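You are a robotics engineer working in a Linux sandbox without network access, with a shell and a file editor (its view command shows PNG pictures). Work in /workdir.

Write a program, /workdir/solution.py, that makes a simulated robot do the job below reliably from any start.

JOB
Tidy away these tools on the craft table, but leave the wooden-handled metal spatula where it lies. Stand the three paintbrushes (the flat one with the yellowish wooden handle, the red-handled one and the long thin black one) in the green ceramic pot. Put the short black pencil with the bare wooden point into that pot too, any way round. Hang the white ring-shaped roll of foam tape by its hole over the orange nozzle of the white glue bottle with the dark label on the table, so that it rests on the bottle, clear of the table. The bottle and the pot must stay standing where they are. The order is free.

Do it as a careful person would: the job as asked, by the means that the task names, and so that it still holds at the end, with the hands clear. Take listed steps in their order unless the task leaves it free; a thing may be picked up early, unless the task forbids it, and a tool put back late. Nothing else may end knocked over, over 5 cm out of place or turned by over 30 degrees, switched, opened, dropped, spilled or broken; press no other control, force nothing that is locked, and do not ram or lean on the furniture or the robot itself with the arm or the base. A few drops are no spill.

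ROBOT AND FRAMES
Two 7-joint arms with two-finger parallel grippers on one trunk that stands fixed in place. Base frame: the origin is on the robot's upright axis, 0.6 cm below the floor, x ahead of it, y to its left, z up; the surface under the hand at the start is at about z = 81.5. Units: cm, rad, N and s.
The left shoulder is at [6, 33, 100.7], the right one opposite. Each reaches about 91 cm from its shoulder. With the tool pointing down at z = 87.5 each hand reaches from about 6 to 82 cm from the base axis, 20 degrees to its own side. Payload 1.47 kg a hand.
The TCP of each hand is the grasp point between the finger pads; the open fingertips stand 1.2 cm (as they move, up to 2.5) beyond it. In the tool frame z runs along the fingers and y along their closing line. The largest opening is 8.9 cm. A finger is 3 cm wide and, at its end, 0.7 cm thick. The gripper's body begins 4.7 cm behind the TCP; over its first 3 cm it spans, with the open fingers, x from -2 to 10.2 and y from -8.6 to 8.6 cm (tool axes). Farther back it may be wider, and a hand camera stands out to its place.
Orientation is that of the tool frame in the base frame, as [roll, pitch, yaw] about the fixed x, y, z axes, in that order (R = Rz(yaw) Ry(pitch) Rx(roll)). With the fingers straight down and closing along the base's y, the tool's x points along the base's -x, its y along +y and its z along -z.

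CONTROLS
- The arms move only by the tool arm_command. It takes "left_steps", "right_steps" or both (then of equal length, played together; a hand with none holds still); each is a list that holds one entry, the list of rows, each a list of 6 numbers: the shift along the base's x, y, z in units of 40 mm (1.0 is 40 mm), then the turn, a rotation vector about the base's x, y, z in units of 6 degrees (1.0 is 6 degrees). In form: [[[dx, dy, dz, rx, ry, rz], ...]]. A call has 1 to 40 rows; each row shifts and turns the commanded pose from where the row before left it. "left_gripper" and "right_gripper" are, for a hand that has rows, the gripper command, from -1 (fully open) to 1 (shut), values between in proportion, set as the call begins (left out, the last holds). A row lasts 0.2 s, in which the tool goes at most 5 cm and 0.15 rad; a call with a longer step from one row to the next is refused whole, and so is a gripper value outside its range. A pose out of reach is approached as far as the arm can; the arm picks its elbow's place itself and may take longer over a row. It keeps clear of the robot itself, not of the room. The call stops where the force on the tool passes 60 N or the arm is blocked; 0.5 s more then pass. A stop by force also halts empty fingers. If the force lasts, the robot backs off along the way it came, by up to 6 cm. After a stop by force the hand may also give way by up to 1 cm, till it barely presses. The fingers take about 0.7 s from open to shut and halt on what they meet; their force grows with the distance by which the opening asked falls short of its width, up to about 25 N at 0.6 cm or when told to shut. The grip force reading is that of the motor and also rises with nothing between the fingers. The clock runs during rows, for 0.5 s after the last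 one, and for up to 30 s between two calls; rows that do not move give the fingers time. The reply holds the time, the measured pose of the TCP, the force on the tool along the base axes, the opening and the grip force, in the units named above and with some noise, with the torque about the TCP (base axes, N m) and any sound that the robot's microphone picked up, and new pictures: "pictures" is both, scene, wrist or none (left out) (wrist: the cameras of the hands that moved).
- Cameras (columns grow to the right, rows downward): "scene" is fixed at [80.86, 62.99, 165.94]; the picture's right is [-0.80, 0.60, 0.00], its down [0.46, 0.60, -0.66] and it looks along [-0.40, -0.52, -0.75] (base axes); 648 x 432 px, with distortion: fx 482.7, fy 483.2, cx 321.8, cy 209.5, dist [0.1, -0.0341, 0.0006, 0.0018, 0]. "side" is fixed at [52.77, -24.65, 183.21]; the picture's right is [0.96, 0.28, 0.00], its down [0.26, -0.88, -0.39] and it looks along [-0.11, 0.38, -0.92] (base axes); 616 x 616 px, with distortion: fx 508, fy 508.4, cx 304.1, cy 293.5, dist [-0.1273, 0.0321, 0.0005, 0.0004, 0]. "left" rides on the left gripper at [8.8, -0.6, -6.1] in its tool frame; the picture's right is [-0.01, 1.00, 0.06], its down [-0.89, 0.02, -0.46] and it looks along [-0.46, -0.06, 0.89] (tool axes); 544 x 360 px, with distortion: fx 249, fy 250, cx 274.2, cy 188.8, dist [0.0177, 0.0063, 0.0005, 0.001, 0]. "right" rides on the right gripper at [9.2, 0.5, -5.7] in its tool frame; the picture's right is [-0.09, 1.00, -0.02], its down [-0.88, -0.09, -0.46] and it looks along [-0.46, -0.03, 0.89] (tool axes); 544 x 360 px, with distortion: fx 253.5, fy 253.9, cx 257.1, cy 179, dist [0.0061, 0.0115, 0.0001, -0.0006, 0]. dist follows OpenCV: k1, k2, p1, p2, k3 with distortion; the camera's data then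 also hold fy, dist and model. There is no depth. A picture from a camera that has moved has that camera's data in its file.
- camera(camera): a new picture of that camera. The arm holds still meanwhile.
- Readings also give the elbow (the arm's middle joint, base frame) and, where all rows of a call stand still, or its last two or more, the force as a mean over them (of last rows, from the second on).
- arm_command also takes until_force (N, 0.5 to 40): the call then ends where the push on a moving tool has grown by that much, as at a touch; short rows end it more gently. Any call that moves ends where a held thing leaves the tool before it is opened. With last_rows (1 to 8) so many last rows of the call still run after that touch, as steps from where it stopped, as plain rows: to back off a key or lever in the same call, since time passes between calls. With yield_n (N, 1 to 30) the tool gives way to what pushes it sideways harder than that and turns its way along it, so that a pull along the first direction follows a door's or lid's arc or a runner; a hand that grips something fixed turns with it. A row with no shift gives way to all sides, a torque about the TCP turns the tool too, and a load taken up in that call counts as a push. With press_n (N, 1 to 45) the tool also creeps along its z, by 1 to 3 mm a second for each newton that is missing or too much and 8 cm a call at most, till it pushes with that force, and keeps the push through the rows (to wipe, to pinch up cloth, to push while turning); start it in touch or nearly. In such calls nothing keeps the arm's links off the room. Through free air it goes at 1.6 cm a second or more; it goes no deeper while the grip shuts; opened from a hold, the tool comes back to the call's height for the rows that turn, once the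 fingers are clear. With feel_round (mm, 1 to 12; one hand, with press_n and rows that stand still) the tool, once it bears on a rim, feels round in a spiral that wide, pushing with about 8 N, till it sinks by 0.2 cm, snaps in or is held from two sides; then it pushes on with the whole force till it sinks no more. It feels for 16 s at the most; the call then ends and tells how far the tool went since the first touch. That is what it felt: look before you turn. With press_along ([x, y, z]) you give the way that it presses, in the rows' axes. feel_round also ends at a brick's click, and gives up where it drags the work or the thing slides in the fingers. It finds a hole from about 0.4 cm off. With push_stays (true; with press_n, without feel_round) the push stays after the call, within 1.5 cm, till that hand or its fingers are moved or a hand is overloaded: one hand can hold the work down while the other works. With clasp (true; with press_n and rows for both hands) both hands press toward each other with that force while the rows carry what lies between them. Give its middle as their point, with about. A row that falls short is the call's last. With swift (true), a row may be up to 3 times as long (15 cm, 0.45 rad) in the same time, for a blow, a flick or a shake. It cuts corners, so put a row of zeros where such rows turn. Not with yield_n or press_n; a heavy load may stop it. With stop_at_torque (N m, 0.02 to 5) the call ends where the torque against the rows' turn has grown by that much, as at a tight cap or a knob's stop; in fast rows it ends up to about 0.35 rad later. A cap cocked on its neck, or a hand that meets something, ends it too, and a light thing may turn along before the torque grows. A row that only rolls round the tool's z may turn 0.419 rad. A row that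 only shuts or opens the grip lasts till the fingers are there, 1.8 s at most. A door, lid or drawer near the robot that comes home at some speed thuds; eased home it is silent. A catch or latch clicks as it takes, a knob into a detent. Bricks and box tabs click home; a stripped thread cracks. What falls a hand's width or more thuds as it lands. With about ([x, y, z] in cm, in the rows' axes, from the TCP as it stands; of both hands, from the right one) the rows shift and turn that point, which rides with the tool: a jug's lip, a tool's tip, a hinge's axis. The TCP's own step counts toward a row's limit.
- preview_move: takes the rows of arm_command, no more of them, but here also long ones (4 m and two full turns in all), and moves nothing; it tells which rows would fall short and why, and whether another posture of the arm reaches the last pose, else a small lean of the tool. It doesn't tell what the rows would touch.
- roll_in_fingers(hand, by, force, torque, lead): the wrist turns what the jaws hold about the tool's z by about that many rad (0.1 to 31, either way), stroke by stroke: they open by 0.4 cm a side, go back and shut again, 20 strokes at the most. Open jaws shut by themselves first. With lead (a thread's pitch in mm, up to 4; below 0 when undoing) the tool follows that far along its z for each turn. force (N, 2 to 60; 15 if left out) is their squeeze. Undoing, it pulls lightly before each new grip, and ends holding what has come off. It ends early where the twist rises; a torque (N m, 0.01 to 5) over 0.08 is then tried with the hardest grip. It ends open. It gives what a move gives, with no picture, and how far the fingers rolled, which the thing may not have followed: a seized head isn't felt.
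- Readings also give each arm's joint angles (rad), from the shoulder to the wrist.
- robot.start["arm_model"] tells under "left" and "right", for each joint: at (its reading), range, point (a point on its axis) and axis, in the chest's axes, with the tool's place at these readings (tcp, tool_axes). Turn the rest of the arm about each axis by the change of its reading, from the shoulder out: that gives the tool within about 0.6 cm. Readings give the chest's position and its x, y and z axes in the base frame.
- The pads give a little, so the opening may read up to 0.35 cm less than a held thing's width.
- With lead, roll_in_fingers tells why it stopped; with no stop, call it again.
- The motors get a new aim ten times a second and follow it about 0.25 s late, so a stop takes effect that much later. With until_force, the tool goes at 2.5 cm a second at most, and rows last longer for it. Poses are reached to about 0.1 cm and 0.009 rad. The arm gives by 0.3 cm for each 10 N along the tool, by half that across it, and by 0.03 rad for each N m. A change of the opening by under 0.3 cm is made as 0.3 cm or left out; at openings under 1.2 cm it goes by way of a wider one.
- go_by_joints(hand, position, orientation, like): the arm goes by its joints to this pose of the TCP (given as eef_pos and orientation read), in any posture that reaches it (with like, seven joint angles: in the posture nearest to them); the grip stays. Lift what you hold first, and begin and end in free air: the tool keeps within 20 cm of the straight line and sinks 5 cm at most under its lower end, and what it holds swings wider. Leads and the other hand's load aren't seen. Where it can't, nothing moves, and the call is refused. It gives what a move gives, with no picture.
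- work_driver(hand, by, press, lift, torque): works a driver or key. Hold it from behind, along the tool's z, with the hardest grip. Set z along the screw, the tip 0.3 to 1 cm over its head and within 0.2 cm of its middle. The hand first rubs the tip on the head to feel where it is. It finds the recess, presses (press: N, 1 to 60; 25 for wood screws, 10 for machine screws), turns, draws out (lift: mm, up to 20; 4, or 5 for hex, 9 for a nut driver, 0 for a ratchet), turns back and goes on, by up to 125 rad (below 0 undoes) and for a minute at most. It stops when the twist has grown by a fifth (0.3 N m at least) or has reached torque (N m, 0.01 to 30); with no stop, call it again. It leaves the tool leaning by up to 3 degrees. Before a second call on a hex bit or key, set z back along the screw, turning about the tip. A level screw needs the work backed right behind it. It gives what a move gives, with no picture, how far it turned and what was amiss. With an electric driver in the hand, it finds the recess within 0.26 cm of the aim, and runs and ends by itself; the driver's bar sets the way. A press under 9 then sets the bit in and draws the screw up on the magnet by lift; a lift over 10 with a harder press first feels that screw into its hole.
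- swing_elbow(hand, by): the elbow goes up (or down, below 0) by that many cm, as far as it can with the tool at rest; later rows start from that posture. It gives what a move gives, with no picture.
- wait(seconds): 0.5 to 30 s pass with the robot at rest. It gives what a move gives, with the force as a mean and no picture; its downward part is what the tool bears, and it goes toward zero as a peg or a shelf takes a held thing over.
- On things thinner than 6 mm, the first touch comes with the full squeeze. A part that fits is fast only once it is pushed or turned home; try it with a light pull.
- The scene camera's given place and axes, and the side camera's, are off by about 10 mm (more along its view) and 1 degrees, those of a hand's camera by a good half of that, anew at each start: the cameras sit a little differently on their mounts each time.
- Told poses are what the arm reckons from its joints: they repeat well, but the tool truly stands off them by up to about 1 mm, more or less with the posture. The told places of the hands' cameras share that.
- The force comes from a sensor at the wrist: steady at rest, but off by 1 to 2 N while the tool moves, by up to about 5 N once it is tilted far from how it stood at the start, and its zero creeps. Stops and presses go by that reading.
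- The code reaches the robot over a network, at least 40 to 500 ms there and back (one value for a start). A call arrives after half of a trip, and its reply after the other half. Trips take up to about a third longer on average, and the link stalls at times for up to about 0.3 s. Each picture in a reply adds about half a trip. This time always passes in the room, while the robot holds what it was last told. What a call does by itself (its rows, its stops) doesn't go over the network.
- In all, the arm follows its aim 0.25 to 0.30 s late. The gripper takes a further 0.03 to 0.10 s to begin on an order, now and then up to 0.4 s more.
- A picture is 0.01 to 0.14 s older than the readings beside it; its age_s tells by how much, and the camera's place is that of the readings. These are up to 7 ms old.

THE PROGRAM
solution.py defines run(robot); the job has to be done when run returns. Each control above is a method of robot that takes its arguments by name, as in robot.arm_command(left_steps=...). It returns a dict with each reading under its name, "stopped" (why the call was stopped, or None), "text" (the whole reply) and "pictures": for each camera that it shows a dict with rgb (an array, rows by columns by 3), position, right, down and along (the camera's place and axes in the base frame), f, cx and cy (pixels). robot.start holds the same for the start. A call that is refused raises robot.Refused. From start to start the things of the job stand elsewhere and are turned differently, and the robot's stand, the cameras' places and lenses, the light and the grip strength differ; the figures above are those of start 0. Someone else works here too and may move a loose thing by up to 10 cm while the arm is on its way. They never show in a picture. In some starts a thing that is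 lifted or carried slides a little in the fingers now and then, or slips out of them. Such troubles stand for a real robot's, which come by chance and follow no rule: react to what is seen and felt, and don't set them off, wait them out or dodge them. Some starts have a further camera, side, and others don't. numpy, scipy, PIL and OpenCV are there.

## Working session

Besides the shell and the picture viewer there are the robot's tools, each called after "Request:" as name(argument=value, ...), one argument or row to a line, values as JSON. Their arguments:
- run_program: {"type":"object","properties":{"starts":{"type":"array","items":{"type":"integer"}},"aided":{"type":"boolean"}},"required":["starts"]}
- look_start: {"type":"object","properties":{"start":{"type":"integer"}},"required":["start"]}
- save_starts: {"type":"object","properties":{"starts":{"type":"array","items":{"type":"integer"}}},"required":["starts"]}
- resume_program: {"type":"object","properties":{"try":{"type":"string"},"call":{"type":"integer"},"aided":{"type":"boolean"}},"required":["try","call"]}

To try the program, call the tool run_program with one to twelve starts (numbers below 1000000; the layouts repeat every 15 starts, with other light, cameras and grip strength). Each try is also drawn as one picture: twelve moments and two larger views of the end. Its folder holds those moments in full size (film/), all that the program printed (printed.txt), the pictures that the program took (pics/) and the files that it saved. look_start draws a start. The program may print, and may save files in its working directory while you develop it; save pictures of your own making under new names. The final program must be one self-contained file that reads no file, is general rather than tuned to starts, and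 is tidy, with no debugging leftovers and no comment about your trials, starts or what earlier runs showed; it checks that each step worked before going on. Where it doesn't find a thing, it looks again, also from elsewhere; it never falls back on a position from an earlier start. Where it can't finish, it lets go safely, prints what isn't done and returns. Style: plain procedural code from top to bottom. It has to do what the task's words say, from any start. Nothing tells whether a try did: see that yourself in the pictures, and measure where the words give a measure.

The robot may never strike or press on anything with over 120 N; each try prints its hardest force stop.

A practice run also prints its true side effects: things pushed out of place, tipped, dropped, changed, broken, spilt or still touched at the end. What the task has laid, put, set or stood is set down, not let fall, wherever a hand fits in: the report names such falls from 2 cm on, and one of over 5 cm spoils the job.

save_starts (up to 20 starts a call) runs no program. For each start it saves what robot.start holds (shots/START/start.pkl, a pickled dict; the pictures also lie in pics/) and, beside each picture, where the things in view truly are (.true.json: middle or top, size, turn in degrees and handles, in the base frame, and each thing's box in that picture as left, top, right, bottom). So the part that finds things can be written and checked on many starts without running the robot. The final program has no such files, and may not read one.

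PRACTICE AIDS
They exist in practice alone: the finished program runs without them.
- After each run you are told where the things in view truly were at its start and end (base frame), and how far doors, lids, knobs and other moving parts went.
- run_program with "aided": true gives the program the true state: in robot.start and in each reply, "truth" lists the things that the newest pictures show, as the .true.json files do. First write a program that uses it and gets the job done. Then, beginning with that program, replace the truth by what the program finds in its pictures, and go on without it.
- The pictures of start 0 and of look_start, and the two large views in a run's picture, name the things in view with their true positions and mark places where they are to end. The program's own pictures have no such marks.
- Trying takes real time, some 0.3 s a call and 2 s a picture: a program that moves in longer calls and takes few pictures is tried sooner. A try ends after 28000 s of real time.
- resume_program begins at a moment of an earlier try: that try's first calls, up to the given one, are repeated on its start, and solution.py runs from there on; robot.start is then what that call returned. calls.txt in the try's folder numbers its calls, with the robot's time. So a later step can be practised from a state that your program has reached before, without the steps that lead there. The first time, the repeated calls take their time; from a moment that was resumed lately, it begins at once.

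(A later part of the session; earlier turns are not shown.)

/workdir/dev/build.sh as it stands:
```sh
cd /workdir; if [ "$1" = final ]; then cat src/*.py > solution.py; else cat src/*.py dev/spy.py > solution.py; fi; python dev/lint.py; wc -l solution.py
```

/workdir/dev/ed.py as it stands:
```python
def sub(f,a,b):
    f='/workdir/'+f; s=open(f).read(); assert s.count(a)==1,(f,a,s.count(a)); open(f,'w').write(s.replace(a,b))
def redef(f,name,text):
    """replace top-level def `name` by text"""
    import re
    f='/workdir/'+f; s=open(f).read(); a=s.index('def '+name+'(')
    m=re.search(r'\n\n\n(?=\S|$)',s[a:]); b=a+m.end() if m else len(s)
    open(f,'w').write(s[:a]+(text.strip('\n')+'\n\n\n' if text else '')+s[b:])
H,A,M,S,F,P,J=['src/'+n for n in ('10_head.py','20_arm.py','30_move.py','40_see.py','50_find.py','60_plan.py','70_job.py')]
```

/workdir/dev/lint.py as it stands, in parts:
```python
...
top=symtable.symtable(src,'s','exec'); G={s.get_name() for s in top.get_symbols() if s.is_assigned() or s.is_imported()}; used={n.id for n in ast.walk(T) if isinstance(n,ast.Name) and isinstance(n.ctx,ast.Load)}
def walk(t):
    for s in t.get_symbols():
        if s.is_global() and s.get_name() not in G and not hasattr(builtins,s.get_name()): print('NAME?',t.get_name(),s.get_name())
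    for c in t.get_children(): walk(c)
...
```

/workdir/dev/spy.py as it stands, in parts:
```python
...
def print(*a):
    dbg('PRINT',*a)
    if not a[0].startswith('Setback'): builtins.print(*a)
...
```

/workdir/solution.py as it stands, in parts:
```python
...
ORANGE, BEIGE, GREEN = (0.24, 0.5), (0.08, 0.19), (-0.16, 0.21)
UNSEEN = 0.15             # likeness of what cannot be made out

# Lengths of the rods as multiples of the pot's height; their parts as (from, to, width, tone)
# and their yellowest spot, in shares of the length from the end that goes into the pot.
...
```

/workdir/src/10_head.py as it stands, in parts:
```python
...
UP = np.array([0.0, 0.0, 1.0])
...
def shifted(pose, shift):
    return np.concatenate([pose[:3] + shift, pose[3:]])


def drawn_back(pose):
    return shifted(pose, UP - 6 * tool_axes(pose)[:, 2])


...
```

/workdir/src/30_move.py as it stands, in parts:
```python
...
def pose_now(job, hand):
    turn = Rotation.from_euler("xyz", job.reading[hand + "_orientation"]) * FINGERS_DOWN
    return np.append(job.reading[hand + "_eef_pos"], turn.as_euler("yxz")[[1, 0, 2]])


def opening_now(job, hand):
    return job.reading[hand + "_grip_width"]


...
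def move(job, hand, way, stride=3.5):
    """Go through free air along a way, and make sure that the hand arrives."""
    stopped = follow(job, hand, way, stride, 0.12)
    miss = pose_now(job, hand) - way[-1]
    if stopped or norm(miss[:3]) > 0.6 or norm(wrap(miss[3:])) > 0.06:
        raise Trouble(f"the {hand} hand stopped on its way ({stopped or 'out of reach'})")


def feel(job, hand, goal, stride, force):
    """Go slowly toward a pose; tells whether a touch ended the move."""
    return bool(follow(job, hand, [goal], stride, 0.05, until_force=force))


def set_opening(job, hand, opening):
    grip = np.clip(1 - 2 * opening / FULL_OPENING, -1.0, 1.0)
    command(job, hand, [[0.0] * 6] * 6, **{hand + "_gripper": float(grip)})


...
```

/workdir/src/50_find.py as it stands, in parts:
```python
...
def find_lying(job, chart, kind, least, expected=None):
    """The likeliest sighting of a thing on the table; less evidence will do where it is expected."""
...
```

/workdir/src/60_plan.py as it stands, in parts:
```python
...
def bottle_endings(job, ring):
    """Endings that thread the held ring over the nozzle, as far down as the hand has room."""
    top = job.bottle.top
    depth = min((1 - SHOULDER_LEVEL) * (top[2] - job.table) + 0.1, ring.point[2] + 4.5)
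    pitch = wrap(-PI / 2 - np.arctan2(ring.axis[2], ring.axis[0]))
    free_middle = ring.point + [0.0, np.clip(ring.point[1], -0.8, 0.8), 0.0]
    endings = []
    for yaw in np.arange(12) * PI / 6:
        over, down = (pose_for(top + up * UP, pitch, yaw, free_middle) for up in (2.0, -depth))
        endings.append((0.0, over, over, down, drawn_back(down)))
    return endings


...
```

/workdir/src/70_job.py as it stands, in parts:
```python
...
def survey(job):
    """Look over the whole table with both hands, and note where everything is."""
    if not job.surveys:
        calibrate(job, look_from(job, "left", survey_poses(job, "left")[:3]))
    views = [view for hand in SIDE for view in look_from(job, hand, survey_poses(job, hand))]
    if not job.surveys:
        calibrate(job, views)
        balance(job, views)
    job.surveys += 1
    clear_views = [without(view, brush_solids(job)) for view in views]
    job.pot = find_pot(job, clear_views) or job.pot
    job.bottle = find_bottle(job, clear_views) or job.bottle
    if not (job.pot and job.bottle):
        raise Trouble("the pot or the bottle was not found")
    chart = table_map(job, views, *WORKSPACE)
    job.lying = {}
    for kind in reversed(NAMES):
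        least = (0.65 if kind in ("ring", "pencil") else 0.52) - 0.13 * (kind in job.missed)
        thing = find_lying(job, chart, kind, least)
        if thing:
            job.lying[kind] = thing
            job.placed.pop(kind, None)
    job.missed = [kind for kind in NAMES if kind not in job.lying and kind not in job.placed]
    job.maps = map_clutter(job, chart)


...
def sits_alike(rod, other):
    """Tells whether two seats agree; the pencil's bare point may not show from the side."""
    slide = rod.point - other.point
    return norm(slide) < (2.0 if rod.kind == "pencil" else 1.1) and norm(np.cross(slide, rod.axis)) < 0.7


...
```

Request:
resume_program(
  try="034_start197",
  call=61,
  aided=true,
)

```text
start 197: the program ran to its end; ended at 129 s after 9 calls; force stops 0; side effects: none; picture: runs/036_start197/film.png
truly, at the start (base frame, cm): paste spatula middle [76.6, 2.5, 72.4], turned -152.0 degrees; flat paintbrush middle [37.6, -29.7, 72.1], turned 83.0 degrees; brush pot middle [55.5, -29.1, 76.1], turned -24.0 degrees; soft dusting brush middle [62.4, -21.5, 72.2], turned 84.0 degrees; fine paintbrush middle [74.7, 8.0, 72.0], turned 18.0 degrees; black pencil middle [42.9, -13.5, 72.0], turned 96.0 degrees; foam tape roll middle [58.6, 7.2, 72.1], turned -153.0 degrees; glue bottle middle [63.5, 18.6, 79.2], turned -162.0 degrees
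truly, at the end (base frame, cm): paste spatula middle [76.7, 2.5, 72.4], turned -150.0 degrees; flat paintbrush middle [37.6, -29.7, 72.1], turned 83.0 degrees; brush pot middle [55.5, -29.1, 76.1], turned -24.0 degrees; soft dusting brush middle [62.4, -21.5, 72.2], turned 84.0 degrees; fine paintbrush middle [74.7, 8.0, 72.0], turned 18.0 degrees; black pencil middle [42.9, -13.5, 72.0], turned 96.0 degrees; foam tape roll middle [63.6, -1.4, 72.8], turned 152.0 degrees; glue bottle middle [63.5, 18.6, 79.2], turned -162.0 degrees; clear wrapper middle [69.0, 10.5, 72.2], its own corners [[65.9, 11.0, 71.7], [66.4, 8.7, 71.7], [72.1, 10.5, 71.7], [71.7, 12.0, 71.8]], 71% lying open; Christmas frame middle [81.5, 23.4, 73.0], turned -91.0 degrees; paper deer cutout middle [75.4, 38.9, 71.8], turned 18.0 degrees; paper leaf middle [71.9, 41.7, 71.7], turned 53.0 degrees; frosted paper sprig middle [73.4, 40.9, 71.7], turned 40.0 degrees; paper leaf middle [78.4, 40.3, 71.8], turned -134.0 degrees; fox card middle [70.5, 44.1, 71.8], turned -1.0 degrees; paper leaf sprig middle [81.1, 39.4, 71.7], turned -74.0 degrees
grip 120.7 5.92 4.7 [array([0.1, 0. , 2. ])]
None 122.8 5.92 5.8 [array([ 0., -0.,  2.])]
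None 124.7 5.89 4.7 [array([ 0., -0.,  2.])]
None 126.5 5.89 5.0 [array([-0. , -0. ,  2.1])]
stopped in row 3 (left hand): the held thing left the tool; the commanded pose is now the measured one 128.4 5.69 0.0 [array([-9.6, 17.5, 20.9])]
```

```bash
cd /workdir && grep -h -A1 "feel ring set" runs/0[23][0-9]*/dbg.txt | grep -v "^--" | paste - - | awk '{$1=$1};1' | sed 's/feel ring set//; s/grip ring set//' | sort | cut -c1-90 | awk 'NR%2==0' ; cat src/10_head.py src/20_arm.py src/30_move.py > solution.py && cat >> solution.py <<'EOF'
def run(robot):
    np.set_printoptions(suppress=True)
    job=Record(robot=robot,reading=robot.start)
    def tell(s):
        r=robot.camera(camera='left')
        print(s,pose_now(job,'left')[2],opening_now(job,'left'),job.reading['left_gripper_force'],job.reading['left_wrist_force'],[t['centre'] for t in r['truth'] if 'foam' in t['name']])
    tell('down'); p=pose_now(job,'left')
    print(feel(job,'left',shifted(p,-0.9*UP),0.25,3.0)); tell('deeper'); p=pose_now(job,'left')
    set_opening(job,'left',8.63); tell('open')
    move(job,'left',[drawn_back(p)],2.0); tell('away')
EOF
```

```text
 False [ 0.02 -0.01 0.17] [-0.3 -0.2 1.8]  9.09 8.88 0.1
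 False [ 0.04 -0.06 0.1 ] [-0.4 0. -0.2]  9.52 8.88 0.1
 False [ 0.08 -0.07 0.21] [-0.1 0.3 -0.2]  9.55 8.84 0.1
 False [-0.01 -0.08 0.03] [ 0.1 -0.4 -0.3]  9.72 8.89 0.1
 False [-0.02 0.01 0.1 ] [-0.1 -0.3 0.4]  9.87 8.88 0.1
 False [-0.02 0.06 0.08] [-0.1 0.1 0.2]  9.72 8.89 0.2
 False [-0.03 -0.07 0.04] [-0.5 0.6 -0.2]  8.4 8.39 0.1
 False [-0.06 -0.04 -0.01] [-0.3 0. 0.6]  10.1 8.87 0.1
 False [-0.07 -0.02 -0.09] [-0.1 -0.3 -0.1]  10.09 8.88 0.1
 False [0.01 0.03 0.16] [-1.1 -0.3 0.2]  9.78 8.88 0.1
 True [ 0. -0.01 0.1 ] [ 0.1 -0.1 0.1]  9.68 8.89 0.0
 True [ 0. -0.04 0.27] [ 0.5 -0.1 -0.2]  9.45 8.88 0.1
 True [ 0.02 -0.01 0.31] [-0.2 -0.5 0.1]  9.64 8.88 0.0
 True [ 0.02 -0.07 0.26] [ 0. 0.1 -0.1]  9.14 8.88 0.1
 True [ 0.03 -0.07 0.25] [ 0.5 -0.2 0. ]  9.39 8.87 0.1
 True [ 0.08 -0.04 0.43] [ 0.3 0.4 -0.3]  9.46 8.88 0.0
 True [-0. -0.03 0.14] [ 0. -0.4 0.3]  9.23 8.9 0.0
 True [-0.01 -0.11 0.2 ] [ 0. -0.3 0.1]  9.17 8.84 0.0
 True [-0.01 0.01 0.23] [ 0. -0.4 0. ]  9.34 8.9 0.0
 True [-0.02 0. 0.33] [0.4 0.5 0.4]  9.47 8.88 0.0
 True [-0.04 0.05 0.01] [-0.2 -0.4 0.1]  9.15 8.88 0.1
 True [-0.05 0.04 0.25] [ 0.2 -0.1 0. ]  9.45 8.88 0.1
 True [-0.06 0.01 0.31] [-0.1 0.1 0. ]  9.45 8.88 0.1
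 True [0.02 0.02 0.32] [-0.2 0.3 0.2]  9.52 8.86 0.0
 True [0.07 0.07 0.37] [-0.1 -0.2 0. ]  9.45 8.88 0.0
```

Request:
resume_program(
  try="034_start197",
  call=140,
  aided=true,
)

```text
start 197: the program ran to its end; ended at 285 s after 7 calls; force stops 0; side effects: foam tape was dropped, not set down; picture: runs/037_start197/film.png
truly, at the start (base frame, cm): paste spatula middle [76.6, 2.5, 72.4], turned -152.0 degrees; flat paintbrush middle [37.6, -29.7, 72.1], turned 83.0 degrees; brush pot middle [55.5, -29.1, 76.1], turned -24.0 degrees; soft dusting brush middle [62.4, -21.5, 72.2], turned 84.0 degrees; fine paintbrush middle [74.7, 8.0, 72.0], turned 18.0 degrees; black pencil middle [42.9, -13.5, 72.0], turned 96.0 degrees; foam tape roll middle [58.6, 7.2, 72.1], turned -153.0 degrees; glue bottle middle [63.5, 18.6, 79.2], turned -162.0 degrees
truly, at the end (base frame, cm): paste spatula middle [76.7, 2.4, 72.4], turned -153.0 degrees; flat paintbrush middle [37.6, -29.7, 72.1], turned 83.0 degrees; brush pot middle [55.5, -29.1, 76.1], turned -24.0 degrees; soft dusting brush middle [62.4, -21.5, 72.2], turned 84.0 degrees; fine paintbrush middle [74.7, 8.0, 72.0], turned 18.0 degrees; black pencil middle [42.9, -13.5, 72.0], turned 96.0 degrees; foam tape roll middle [63.6, 18.5, 81.4], turned -113.0 degrees; glue bottle middle [63.5, 18.6, 79.2], turned -162.0 degrees; clear wrapper middle [69.0, 10.5, 72.2], its own corners [[65.9, 11.0, 71.7], [66.4, 8.7, 71.7], [72.1, 10.5, 71.7], [71.7, 12.0, 71.8]], 71% lying open; Christmas frame middle [81.5, 23.4, 73.0], turned -91.0 degrees; paper deer cutout middle [75.4, 38.9, 71.8], turned 18.0 degrees; paper leaf middle [71.9, 41.7, 71.7], turned 53.0 degrees; frosted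 paper sprig middle [73.4, 40.9, 71.7], turned 40.0 degrees; fox card middle [70.5, 44.1, 71.8], turned -1.0 degrees; paper leaf middle [78.4, 40.3, 71.8], turned -134.0 degrees; paper leaf sprig middle [81.1, 39.4, 71.7], turned -74.0 degrees
down 83.51 6.68 20.1 [0.6, 0.3, -0.4] [[63.4, 18.9, 82.1]]
True
deeper 82.88 6.84 26.7 [0.5, 0.1, 0.1] [[63.4, 18.8, 81.5]]
open 82.88 8.64 0.1 [-0.1, 0.2, -0.5] [[63.5, 18.6, 81.4]]
away 89.67 8.64 0.1 [-0.3, 0.3, -0.2] [[63.6, 18.5, 81.4]]
```

```bash
cd /workdir/dev && python3 - <<'EOF'
from ed import *
sub(P,'(top[2] - job.table) + 0.1, ring.point[2] + 4.5)','(top[2] - job.table) + 0.6, ring.point[2] + 4.5)')
EOF
cd ..; sh dev/build.sh
```

```text
1589 solution.py
```

Request:
run_program(
  starts=[200,201,202,203,204,205,206,207,208,209,210,212],
)

```text
start 200: the program ran to its end; ended at 575 s after 267 calls; force stops 0; side effects: none; picture: runs/038_start200/film.png
truly, at the start (base frame, cm): paste spatula middle [84.6, 5.2, 80.7], turned -149.0 degrees; flat paintbrush middle [57.9, -19.6, 80.4], turned -109.0 degrees; brush pot middle [57.0, -5.0, 84.9], turned 170.0 degrees; soft dusting brush middle [71.9, -23.9, 80.5], turned -67.0 degrees; fine paintbrush middle [82.4, 11.1, 80.3], turned 20.0 degrees; black pencil middle [41.9, -18.4, 80.3], turned 106.0 degrees; foam tape roll middle [50.4, 3.1, 80.4], turned 92.0 degrees; glue bottle middle [53.7, 14.0, 88.3], turned -162.0 degrees
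truly, at the end (base frame, cm): paste spatula middle [84.6, 5.2, 80.7], turned -149.0 degrees; flat paintbrush middle [59.2, -4.4, 89.1], turned 2.0 degrees; brush pot middle [57.0, -4.9, 84.9], turned 170.0 degrees; soft dusting brush middle [58.6, -5.6, 88.3], turned -3.0 degrees; fine paintbrush middle [58.8, -3.6, 88.7], turned 3.0 degrees; black pencil middle [57.4, -4.0, 84.3], turned 150.0 degrees; foam tape roll middle [53.6, 14.2, 90.7], turned 98.0 degrees; glue bottle middle [53.7, 14.0, 88.3], turned -162.0 degrees
All is put away.

start 201: the program ran to its end; ended at 492 s after 272 calls; force stops 0; side effects: none; picture: runs/038_start201/film.png
truly, at the start (base frame, cm): paste spatula middle [73.2, 10.5, 74.1], turned -146.0 degrees; flat paintbrush middle [62.6, -20.0, 73.8], turned -96.0 degrees; brush pot middle [48.0, -15.3, 77.9], turned 118.0 degrees; soft dusting brush middle [35.6, -16.3, 73.9], turned 60.0 degrees; fine paintbrush middle [70.8, 15.8, 73.7], turned 23.0 degrees; black pencil middle [52.3, 7.0, 73.7], turned 72.0 degrees; foam tape roll middle [40.1, 7.2, 73.8], turned 90.0 degrees; glue bottle middle [48.7, 20.7, 81.2], turned -167.0 degrees
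truly, at the end (base frame, cm): paste spatula middle [73.2, 10.5, 74.1], turned -146.0 degrees; flat paintbrush middle [50.3, -14.6, 82.0], turned -15.0 degrees; brush pot middle [48.0, -15.3, 77.9], turned 118.0 degrees; soft dusting brush middle [49.4, -15.9, 81.0], turned -12.0 degrees; fine paintbrush middle [49.2, -16.7, 81.6], turned -8.0 degrees; black pencil middle [48.0, -15.1, 77.2], turned 150.0 degrees; foam tape roll middle [48.7, 20.7, 83.4], turned 91.0 degrees; glue bottle middle [48.7, 20.7, 81.2], turned -167.0 degrees
All is put away.

start 202: the program ran to its end; ended at 604 s after 275 calls; force stops 0; side effects: none; picture: runs/038_start202/film.png
truly, at the start (base frame, cm): paste spatula middle [76.1, 9.2, 74.8], turned -147.0 degrees; flat paintbrush middle [64.1, -20.0, 74.5], turned -87.0 degrees; brush pot middle [57.0, -1.9, 78.6], turned -90.0 degrees; soft dusting brush middle [48.4, -11.8, 74.6], turned 82.0 degrees; fine paintbrush middle [73.8, 14.6, 74.4], turned 23.0 degrees; black pencil middle [41.4, -13.4, 74.4], turned 62.0 degrees; foam tape roll middle [48.1, 7.8, 74.5], turned 164.0 degrees; glue bottle middle [49.5, 15.4, 82.1], turned 19.0 degrees
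truly, at the end (base frame, cm): paste spatula middle [76.1, 9.2, 74.8], turned -147.0 degrees; flat paintbrush middle [58.6, -0.1, 82.9], turned 7.0 degrees; brush pot middle [57.0, -1.9, 78.6], turned -90.0 degrees; soft dusting brush middle [58.5, -1.6, 81.8], turned 22.0 degrees; fine paintbrush middle [59.0, -2.6, 82.1], turned 14.0 degrees; black pencil middle [56.9, -1.6, 78.0], turned -178.0 degrees; foam tape roll middle [49.3, 16.0, 84.2], turned 169.0 degrees; glue bottle middle [49.5, 15.4, 82.1], turned 19.0 degrees
All is put away.

start 203: the program ran to its end; ended at 479 s after 245 calls; force stops 0; side effects: none; picture: runs/038_start203/film.png
truly, at the start (base frame, cm): paste spatula middle [77.7, 8.6, 82.5], turned -146.0 degrees; flat paintbrush middle [65.1, -23.9, 82.3], turned -79.0 degrees; brush pot middle [53.9, -0.8, 86.8], turned 55.0 degrees; soft dusting brush middle [37.3, -27.2, 82.4], turned 54.0 degrees; fine paintbrush middle [75.0, 14.5, 82.1], turned 24.0 degrees; black pencil middle [48.4, -19.8, 82.2], turned -36.0 degrees; foam tape roll middle [40.3, 4.5, 82.3], turned 74.0 degrees; glue bottle middle [59.6, 23.0, 90.6], turned -143.0 degrees
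truly, at the end (base frame, cm): paste spatula middle [77.7, 8.6, 82.5], turned -146.0 degrees; flat paintbrush middle [56.2, -0.5, 90.9], turned 4.0 degrees; brush pot middle [53.9, -0.8, 86.8], turned 55.0 degrees; soft dusting brush middle [56.0, -1.9, 90.6], turned 24.0 degrees; fine paintbrush middle [55.8, 0.5, 90.5], turned 5.0 degrees; black pencil middle [54.1, -1.1, 86.0], turned -135.0 degrees; foam tape roll middle [59.7, 23.1, 93.1], turned 87.0 degrees; glue bottle middle [59.7, 23.0, 90.6], turned -143.0 degrees
All is put away.

start 204: the program ran to its end; ended at 547 s after 312 calls; force stops 0; side effects: none; picture: runs/038_start204/film.png
truly, at the start (base frame, cm): paste spatula middle [76.6, 2.9, 81.1], turned -152.0 degrees; flat paintbrush middle [61.6, -23.5, 80.7], turned -101.0 degrees; brush pot middle [58.9, 6.9, 85.2], turned 152.0 degrees; soft dusting brush middle [31.0, -33.5, 80.8], turned 54.0 degrees; fine paintbrush middle [74.5, 8.9, 80.6], turned 17.0 degrees; black pencil middle [36.6, 0.0, 80.6], turned 156.0 degrees; foam tape roll middle [42.0, 13.4, 80.7], turned -74.0 degrees; glue bottle middle [53.3, 15.3, 88.6], turned -31.0 degrees
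truly, at the end (base frame, cm): paste spatula middle [76.6, 2.9, 81.1], turned -152.0 degrees; flat paintbrush middle [61.1, 7.6, 89.3], turned 15.0 degrees; brush pot middle [59.0, 7.0, 85.2], turned 152.0 degrees; soft dusting brush middle [60.1, 8.5, 88.7], turned 16.0 degrees; fine paintbrush middle [61.1, 6.7, 88.8], turned 12.0 degrees; black pencil middle [59.2, 6.7, 84.4], turned -127.0 degrees; foam tape roll middle [53.3, 15.2, 91.0], turned -28.0 degrees; glue bottle middle [53.3, 15.2, 88.6], turned -31.0 degrees
All is put away.

start 205: the program ran to its end; ended at 663 s after 287 calls; force stops 0; side effects: none; picture: runs/038_start205/film.png
truly, at the start (base frame, cm): paste spatula middle [76.0, 9.5, 73.7], turned -146.0 degrees; flat paintbrush middle [46.9, -21.3, 73.5], turned -156.0 degrees; brush pot middle [54.8, -1.6, 77.5], turned 25.0 degrees; soft dusting brush middle [64.6, -18.9, 73.5], turned 117.0 degrees; fine paintbrush middle [73.5, 14.8, 73.3], turned 24.0 degrees; black pencil middle [40.3, -10.5, 73.4], turned 35.0 degrees; foam tape roll middle [41.1, 1.7, 73.4], turned -82.0 degrees; glue bottle middle [58.5, 18.4, 81.2], turned 178.0 degrees; clear wrapper middle [67.5, 16.6, 73.5], its own corners [[64.3, 16.9, 73.0], [65.1, 14.6, 73.0], [70.6, 17.0, 73.0], [70.2, 18.4, 73.1]], 73% lying open; small sorting dish middle [72.1, -2.0, 74.3], turned -45.0 degrees
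truly, at the end (base frame, cm): paste spatula middle [76.0, 9.5, 73.7], turned -146.0 degrees; flat paintbrush middle [56.1, -3.5, 81.5], turned -24.0 degrees; brush pot middle [54.8, -1.6, 77.5], turned 25.0 degrees; soft dusting brush middle [55.7, -0.4, 80.6], turned 66.0 degrees; fine paintbrush middle [55.7, -2.6, 81.2], turned -28.0 degrees; black pencil middle [55.9, -1.8, 77.6], turned 144.0 degrees; foam tape roll middle [58.4, 18.6, 83.4], turned -81.0 degrees; glue bottle middle [58.5, 18.4, 81.2], turned 178.0 degrees
All is put away.

start 206: the program ran to its end; ended at 732 s after 389 calls; force stops 0; side effects: none; picture: runs/038_start206/film.png
truly, at the start (base frame, cm): paste spatula middle [79.2, 1.7, 83.6], turned -151.0 degrees; flat paintbrush middle [63.2, -29.3, 83.3], turned -96.0 degrees; brush pot middle [43.8, -2.3, 87.9], turned -18.0 degrees; soft dusting brush middle [52.8, -25.9, 83.4], turned 34.0 degrees; fine paintbrush middle [77.0, 7.8, 83.2], turned 18.0 degrees; black pencil middle [40.2, -24.2, 83.2], turned 77.0 degrees; foam tape roll middle [52.2, 11.3, 83.3], turned 49.0 degrees; glue bottle middle [58.0, 21.8, 91.8], turned 123.0 degrees
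truly, at the end (base frame, cm): paste spatula middle [79.2, 1.7, 83.6], turned -151.0 degrees; flat paintbrush middle [43.3, -1.2, 92.8], turned 121.0 degrees; brush pot middle [43.8, -2.2, 87.9], turned -18.0 degrees; soft dusting brush middle [43.2, -0.5, 91.5], turned 87.0 degrees; fine paintbrush middle [41.3, -2.4, 92.0], turned 144.0 degrees; black pencil middle [43.7, -1.9, 87.1], turned 167.0 degrees; foam tape roll middle [58.0, 21.9, 94.3], turned 52.0 degrees; glue bottle middle [58.0, 21.8, 91.8], turned 123.0 degrees
All is put away.

start 207: the program ran to its end; ended at 638 s after 332 calls; force stops 0; side effects: none; picture: runs/038_start207/film.png
truly, at the start (base frame, cm): paste spatula middle [77.7, 4.6, 74.8], turned -153.0 degrees; flat paintbrush middle [61.9, -23.8, 74.6], turned -95.0 degrees; brush pot middle [44.1, -4.3, 78.6], turned 97.0 degrees; soft dusting brush middle [40.7, -18.5, 74.6], turned 6.0 degrees; fine paintbrush middle [75.9, 10.2, 74.4], turned 17.0 degrees; black pencil middle [40.6, -30.5, 74.5], turned -32.0 degrees; foam tape roll middle [56.3, 1.2, 74.5], turned -102.0 degrees; glue bottle middle [62.7, 19.6, 81.9], turned 74.0 degrees
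truly, at the end (base frame, cm): paste spatula middle [77.7, 4.6, 74.8], turned -153.0 degrees; flat paintbrush middle [45.7, -4.0, 82.8], turned -21.0 degrees; brush pot middle [43.9, -4.4, 78.6], turned 98.0 degrees; soft dusting brush middle [45.4, -4.8, 81.7], turned -14.0 degrees; fine paintbrush middle [42.5, -2.8, 82.1], turned 98.0 degrees; black pencil middle [43.9, -4.8, 78.0], turned -175.0 degrees; foam tape roll middle [62.8, 19.6, 84.2], turned -99.0 degrees; glue bottle middle [62.7, 19.6, 81.9], turned 74.0 degrees
All is put away.

start 208: the program ran to its end; ended at 670 s after 343 calls; force stops 0; side effects: none; picture: runs/038_start208/film.png
truly, at the start (base frame, cm): paste spatula middle [77.4, 4.2, 74.6], turned -150.0 degrees; flat paintbrush middle [66.1, -22.8, 74.3], turned -76.0 degrees; brush pot middle [38.5, -4.0, 78.4], turned 168.0 degrees; soft dusting brush middle [50.9, -21.5, 74.4], turned -39.0 degrees; fine paintbrush middle [75.3, 9.6, 74.2], turned 20.0 degrees; black pencil middle [47.1, -2.4, 74.2], turned -19.0 degrees; foam tape roll middle [49.8, 16.0, 74.3], turned 31.0 degrees; glue bottle middle [54.7, 34.9, 82.1], turned 180.0 degrees
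truly, at the end (base frame, cm): paste spatula middle [77.4, 4.2, 74.6], turned -150.0 degrees; flat paintbrush middle [39.5, -5.9, 82.2], turned -76.0 degrees; brush pot middle [38.5, -4.0, 78.4], turned 168.0 degrees; soft dusting brush middle [38.1, -5.8, 81.6], turned -65.0 degrees; fine paintbrush middle [40.2, -5.4, 82.0], turned -77.0 degrees; black pencil middle [38.2, -4.2, 77.7], turned -84.0 degrees; foam tape roll middle [54.7, 34.9, 84.4], turned 61.0 degrees; glue bottle middle [54.7, 34.9, 82.1], turned 180.0 degrees
All is put away.

start 209: the program ran to its end; ended at 740 s after 386 calls; force stops 0; side effects: none; picture: runs/038_start209/film.png
truly, at the start (base frame, cm): paste spatula middle [71.3, 11.8, 73.3], turned -144.0 degrees; flat paintbrush middle [61.0, -17.7, 73.1], turned -87.0 degrees; brush pot middle [50.0, -2.2, 77.0], turned 103.0 degrees; soft dusting brush middle [47.1, -26.8, 73.2], turned 139.0 degrees; fine paintbrush middle [68.8, 16.9, 72.9], turned 25.0 degrees; black pencil middle [51.7, -16.1, 73.0], turned -18.0 degrees; foam tape roll middle [44.9, 12.3, 73.0], turned 108.0 degrees; glue bottle middle [55.0, 18.7, 80.5], turned 59.0 degrees; clear wrapper middle [62.9, 18.7, 73.1], its own corners [[59.7, 18.9, 72.7], [60.5, 16.7, 72.7], [65.9, 19.0, 72.7], [65.5, 20.3, 72.7]], 71% lying open; small sorting dish middle [64.4, -2.1, 73.8], turned -115.0 degrees; sponge middle [70.9, -23.8, 74.1]
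truly, at the end (base frame, cm): paste spatula middle [71.3, 11.8, 73.3], turned -144.0 degrees; flat paintbrush middle [51.9, -2.9, 80.8], turned -12.0 degrees; brush pot middle [50.0, -2.2, 77.0], turned 103.0 degrees; soft dusting brush middle [51.5, -1.7, 80.1], turned -7.0 degrees; fine paintbrush middle [51.5, -3.8, 80.6], turned -6.0 degrees; black pencil middle [50.6, -2.7, 76.5], turned -119.0 degrees; foam tape roll middle [55.0, 18.7, 82.7], turned 97.0 degrees; glue bottle middle [55.0, 18.7, 80.5], turned 59.0 degrees; fox card middle [56.0, 45.5, 72.7], turned 133.0 degrees
All is put away.

start 210: the program ran to its end; ended at 555 s after 286 calls; force stops 0; side effects: none; picture: runs/038_start210/film.png
truly, at the start (base frame, cm): paste spatula middle [74.7, 19.0, 82.3], turned -140.0 degrees; flat paintbrush middle [38.5, -9.3, 81.9], turned 84.0 degrees; brush pot middle [57.5, -11.4, 86.4], turned 96.0 degrees; soft dusting brush middle [67.4, -13.7, 82.0], turned 102.0 degrees; fine paintbrush middle [71.4, 24.5, 81.8], turned 30.0 degrees; black pencil middle [54.6, 9.5, 81.8], turned -113.0 degrees; foam tape roll middle [47.6, 17.5, 81.9], turned 48.0 degrees; glue bottle middle [49.9, 43.0, 90.0], turned -149.0 degrees
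truly, at the end (base frame, cm): paste spatula middle [74.7, 19.0, 82.3], turned -140.0 degrees; flat paintbrush middle [57.1, -9.0, 90.7], turned 76.0 degrees; brush pot middle [57.6, -11.4, 86.4], turned 96.0 degrees; soft dusting brush middle [58.2, -9.8, 89.8], turned 70.0 degrees; fine paintbrush middle [59.1, -10.2, 90.3], turned 67.0 degrees; black pencil middle [57.7, -10.7, 85.7], turned 160.0 degrees; foam tape roll middle [50.0, 42.9, 92.4], turned 79.0 degrees; glue bottle middle [49.9, 43.0, 90.0], turned -149.0 degrees; paper hat cutout middle [53.4, 64.0, 81.6], turned 142.0 degrees; fox card middle [57.3, 60.2, 81.5], turned -34.0 degrees
All is put away.

start 212: the program ran to its end; ended at 694 s after 381 calls; force stops 0; side effects: none; picture: runs/038_start212/film.png
truly, at the start (base frame, cm): paste spatula middle [76.6, 2.5, 72.4], turned -152.0 degrees; flat paintbrush middle [37.6, -29.7, 72.1], turned 83.0 degrees; brush pot middle [55.5, -29.1, 76.1], turned -24.0 degrees; soft dusting brush middle [62.4, -21.5, 72.2], turned 84.0 degrees; fine paintbrush middle [74.7, 8.0, 72.0], turned 18.0 degrees; black pencil middle [42.9, -13.5, 72.0], turned 96.0 degrees; foam tape roll middle [58.6, 7.2, 72.1], turned -153.0 degrees; glue bottle middle [63.5, 18.6, 79.2], turned -162.0 degrees; clear wrapper middle [69.0, 10.5, 72.2], its own corners [[65.9, 11.0, 71.7], [66.4, 8.7, 71.7], [72.1, 10.5, 71.7], [71.7, 12.0, 71.8]], 71% lying open; sponge middle [69.1, -35.1, 73.2]
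truly, at the end (base frame, cm): paste spatula middle [76.6, 2.5, 72.4], turned -152.0 degrees; flat paintbrush middle [56.0, -27.1, 79.9], turned 58.0 degrees; brush pot middle [55.4, -29.1, 76.1], turned -24.0 degrees; soft dusting brush middle [56.6, -28.1, 79.2], turned 54.0 degrees; fine paintbrush middle [55.4, -31.3, 79.8], turned -47.0 degrees; black pencil middle [55.9, -28.4, 75.5], turned 139.0 degrees; foam tape roll middle [63.6, 18.5, 81.4], turned 160.0 degrees; glue bottle middle [63.6, 18.5, 79.2], turned -161.0 degrees
All is put away.
```

```bash
cd /workdir; python3 dev/odd.py 038; cat dev/odd.py; for k in pencil fine flat red; do echo $k $(grep -h "standing $k" runs/03[248]*/dbg.txt | awk '{print $3}' | sort -n | head -6 | tr '\n' ' '); done; grep -c "INPLACE.*False" runs/03[248]*/dbg.txt | grep -v ":0"; for k in pencil fine flat red ring; do echo survey $k $(grep -h "found survey $k" runs/0[23]*/dbg.txt | sed 's/.*\[\(.*\)\] *$/\1/' | sort -n | head -6 | tr '\n' ' ') '| false:' $(grep -h "found again. $k None" runs/0[23]*/dbg.txt | sed 's/.*\[\(.*\)\] *$/\1/' | sort -rn | head -6 | tr '\n' ' '); done
```

```text
201 pencil: it is not well in the fingers.
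202 foam tape: a finger met something above the table. | SEAT fine 0.77 tip [-0.25  0.    1.05] turn 4.29
203 SEAT pencil 0.64 tip [ 1.26 -0.    0.19] turn -0.86
204 pencil: it slipped in the fingers. | SEAT red 1.02 tip [ 0.21 -0.    1.1 ] turn 2.58
205 foam tape: it seems to have moved.
206 SEAT flat 1.01 tip [ 0.41 -0.    1.75] turn 8.56 | thin black brush: it slipped in the fingers. | found again1 pencil None [0.51] | thin black brush: it slipped in the fingers. | SEAT fine 0.74 tip [1.27 0.   0.33] turn 0.0 | SEAT fine 1.0 tip [-1.16 -0.   -0.3 ] turn 0.0 | SEAT fine 0.72 tip [1.09 0.   0.52] turn -1.72 | feel fine set True [-0.03  0.16  1.14] [-2.1  2.2 -2.1]
207 pencil: it slipped in the fingers. | SEAT pencil 0.62 tip [-1.39  0.   -0.83] turn -3.44
208 SEAT pencil 0.35 tip [1.51 0.   0.37] turn 6.01 | red brush: it slipped in the fingers. | SEAT fine 0.42 tip [0.14 0.   0.29] turn 1.72
209 foam tape: a finger met something above the table. | thin black brush: it slipped in the fingers. | found again1 pencil None [0.51] | thin black brush: it slipped in the fingers.
210 foam tape: it seems to have moved.
212 foam tape: it slipped in the fingers. | thin black brush: it slipped in the fingers.
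import sys,glob,re,numpy as np
# odd.py RUNNO: setbacks and unusual readings per start
for f in sorted(glob.glob(f'/workdir/runs/{sys.argv[1]}_*/dbg.txt')):
    out=[]
    for l in open(f):
        if 'Setback' in l or 'CRASH' in l: out.append(l.replace('PRINT Setback with the','').strip())
        m=re.match(r'  SEAT (\w+) (\S+) tip \[(.*?)\]',l)
        if m and (float(m[2])<0.45 or np.linalg.norm(np.array(m[3].split(),float))>0.9): out.append(l.split('err')[0].strip())
        m=re.match(r'  feel (\w+) set True \[(.*?)\]',l)
        if m and m[1]!='ring' and float(m[2].split()[2])>0.7: out.append(l.strip())
        m=re.match(r' found (again\d+|\w+ after) (\w+) None \[(\S+)\]',l)
        if m and float(m[3])>0.5: out.append(l.strip())
    if out: print(f.split('/')[-2][9:],' | '.join(out))
pencil 0.21 0.23 0.32 0.35 0.35 0.35
fine 0.0 0.02 0.12 0.15 0.22 0.22
flat 0.03 0.07 0.08 0.12 0.21 0.27
red 0.12 0.28 0.28 0.28 0.31 0.32
runs/032_start177/dbg.txt:1
runs/032_start181/dbg.txt:2
runs/032_start184/dbg.txt:1
runs/032_start186/dbg.txt:1
runs/034_start190/dbg.txt:1
runs/034_start191/dbg.txt:1
runs/034_start192/dbg.txt:2
runs/034_start193/dbg.txt:1
runs/034_start196/dbg.txt:1
runs/034_start199/dbg.txt:1
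runs/038_start201/dbg.txt:1
runs/038_start205/dbg.txt:1
runs/038_start206/dbg.txt:1
runs/038_start208/dbg.txt:1
survey pencil 0.77 0.79 0.8 0.81 0.81 0.81 | false: 0.79 0.67 0.62 0.54 0.53 0.52
survey fine 0.84 0.85 0.85 0.85 0.85 0.85 | false: 0.32 0.3 0.28 0.28 0.27 0.27
survey flat 0.5 0.51 0.61 0.62 0.63 0.65 | false: 0.28 0.27 0.26 0.25 0.24 0.23
survey red 0.63 0.66 0.66 0.66 0.68 0.68 | false: 0.29 0.28 0.28 0.28 0.27 0.26
survey ring 0.75 0.91 0.93 0.94 0.95 0.95 | false: 0.53 0.52 0.52 0.5 0.49 0.48
```

View /workdir/runs/038_start205/film.png

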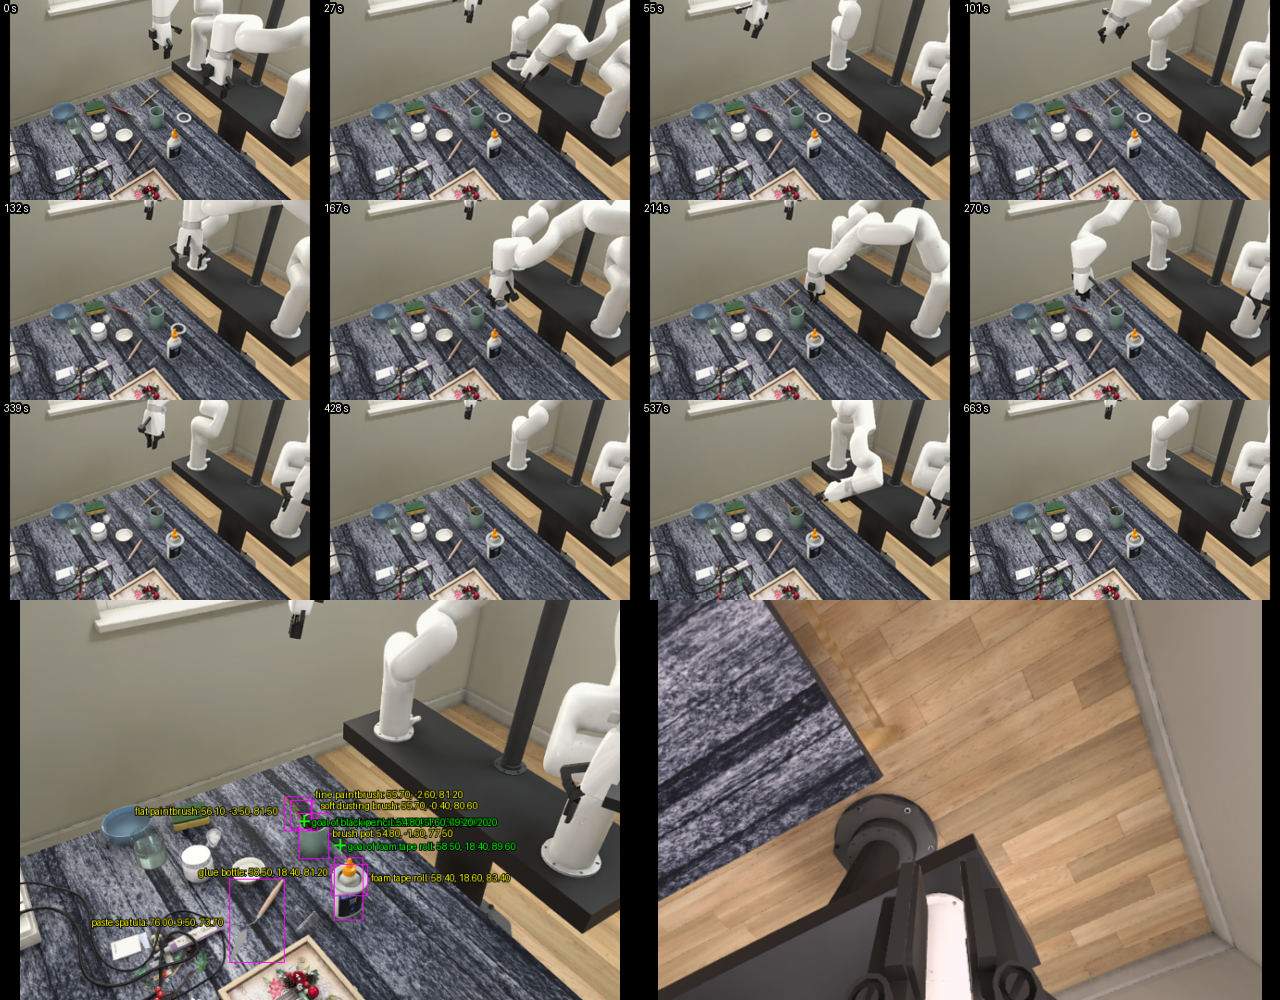

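```bash
cd /workdir && grep -B1 "found again. pencil None \[0.\(6\|7\)" runs/0[23]*/dbg.txt | cut -c1-130; cd dev && python3 - <<'EOF'
from ed import *
sub(J,'''        least = (0.65 if kind in ("ring", "pencil") else 0.52) - 0.13 * (kind in job.missed)
        thing = find_lying(job, chart, kind, least)
''','''        thing = find_lying(job, chart, kind, LEAST_LIKENESS[kind] - 0.12 * (kind in job.missed))
''')
sub(H,'''UNSEEN = 0.15             # likeness of what cannot be made out
''','''UNSEEN = 0.15             # likeness of what cannot be made out
LEAST_LIKENESS = {"ring": 0.66, "pencil": 0.68, "fine": 0.52, "flat": 0.5, "red": 0.5}
''')
sub(J,'(2.0 if rod.kind == "pencil" else 1.1)','(2.0 if rod.kind == "pencil" else 1.3)')
EOF
cd ..; sh dev/build.sh final; python3 - <<'EOF'
import ast,re
s=open('solution.py').read(); t=ast.parse(s)
names=[n.name for n in t.body if isinstance(n,ast.FunctionDef)]+[x.id for n in t.body if isinstance(n,ast.Assign) for tg in n.targets for x in ast.walk(tg) if isinstance(x,ast.Name)]
print('unused',[n for n in names if len(re.findall(r'\b'+n+r'\b',s))<2])
print('longest',max(map(len,s.splitlines())),'triple blanks',s.count('\n\n\n\n'),'tail',repr(s[-30:]))
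for i,l in enumerate(s.splitlines()):
    if re.search(r'print\(|open\(|truth|dbg|pickle|TODO|trial',l): print(i,l.strip()[:120])
EOF
grep -n "#" solution.py | grep -v -- "-----" | cut -c1-130
```

```text
runs/021_start148/dbg.txt- found again1 fine ('fine', array([67.33,  6.76, 74.2 ]), 20, 0.94, 0.0) [0.94] 
runs/021_start148/dbg.txt: found again1 pencil None [0.67] 
--
runs/023_start154/dbg.txt- found again1 fine None [0.25] 
runs/023_start154/dbg.txt: found again1 pencil None [0.62] 
--
runs/026_start154/dbg.txt- found again4 fine ('fine', array([66.17,  4.02, 75.28]), 14, 0.7, 0.0) [0.7] 
runs/026_start154/dbg.txt: found again4 pencil None [0.79] 
1518 solution.py
unused ['run']
longest 117 triple blanks 0 tail 'done else "All is put away.")\n'
1461 print(f"Found in its place, where it may have fallen: {NAMES[kind]}.")
1490 print(f"Setback with {'the look over the table' if surveyed else NAMES[kind]}: {trouble}.")
1501 print(f"Setback with clearing the {hand} hand: {trouble}.")
1517 print("Not put away: " + ", ".join(undone) + "." if undone else "All is put away.")
27:CAMERA_DOWN = -0.47       # pitch at which a hand's camera looks straight down
28:TRAVEL_HEIGHT = 32.0      # an empty hand travels this high over the table
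29:CLUTTER_HEIGHT = 3.5      # room to leave over other things that lie about
30:HOVER = 9.0               # height over a grasp for the last look
33:MOST_SETBACKS = 12        # with any one thing
35:# From where the left hand looks over the table (x, y, height, pitch, yaw), the high views first.
43:# Tints against the blue-grey table top, as logs of red over green and of green over blue.
47:UNSEEN = 0.15             # likeness of what cannot be made out
50:# Lengths of the rods as multiples of the pot's height; their parts as (from, to, width, tone)
51:# and their yellowest spot, in shares of the length from the end that goes into the pot.
65:POT_SIZE = 0.379          # the pot's radius as a share of its height
66:RING_SIZE = 0.229         # the ring's radius as a share of the bottle's height
67:RING_HOLE = 0.655         # its hole as a share of its size
68:CAP_LEVEL = 0.815         # the middle of the bottle's orange part as a share of its height
69:SHOULDER_LEVEL = 0.615    # where the ring rests on the bottle, likewise
81:#
82:# A thing has a kind, a point and an axis. For a brush or the pencil (a rod) the point is the
83:# end that goes down into the pot; for the ring it is the middle of its lower face.
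633:#
634:# Things are recognised as stripes whose tone differs from that on both their flanks.
935:#
936:# Here a thing also has two openings: loose, to go round it, and tight, to hold it.
937:# An ending is a cost and four poses: near the thing's place, over it, down in it, and away.
1509:        table=min(start[hand + "_eef_pos"][2] for hand in SIDE) - TRAVEL_HEIGHT,   # until it is measured
1512:        lying={}, placed={}, missed=[],           # things on the table, in their places, and not found
1513:        way_back={hand: [] for hand in SIDE},     # to where a held thing was taken
```

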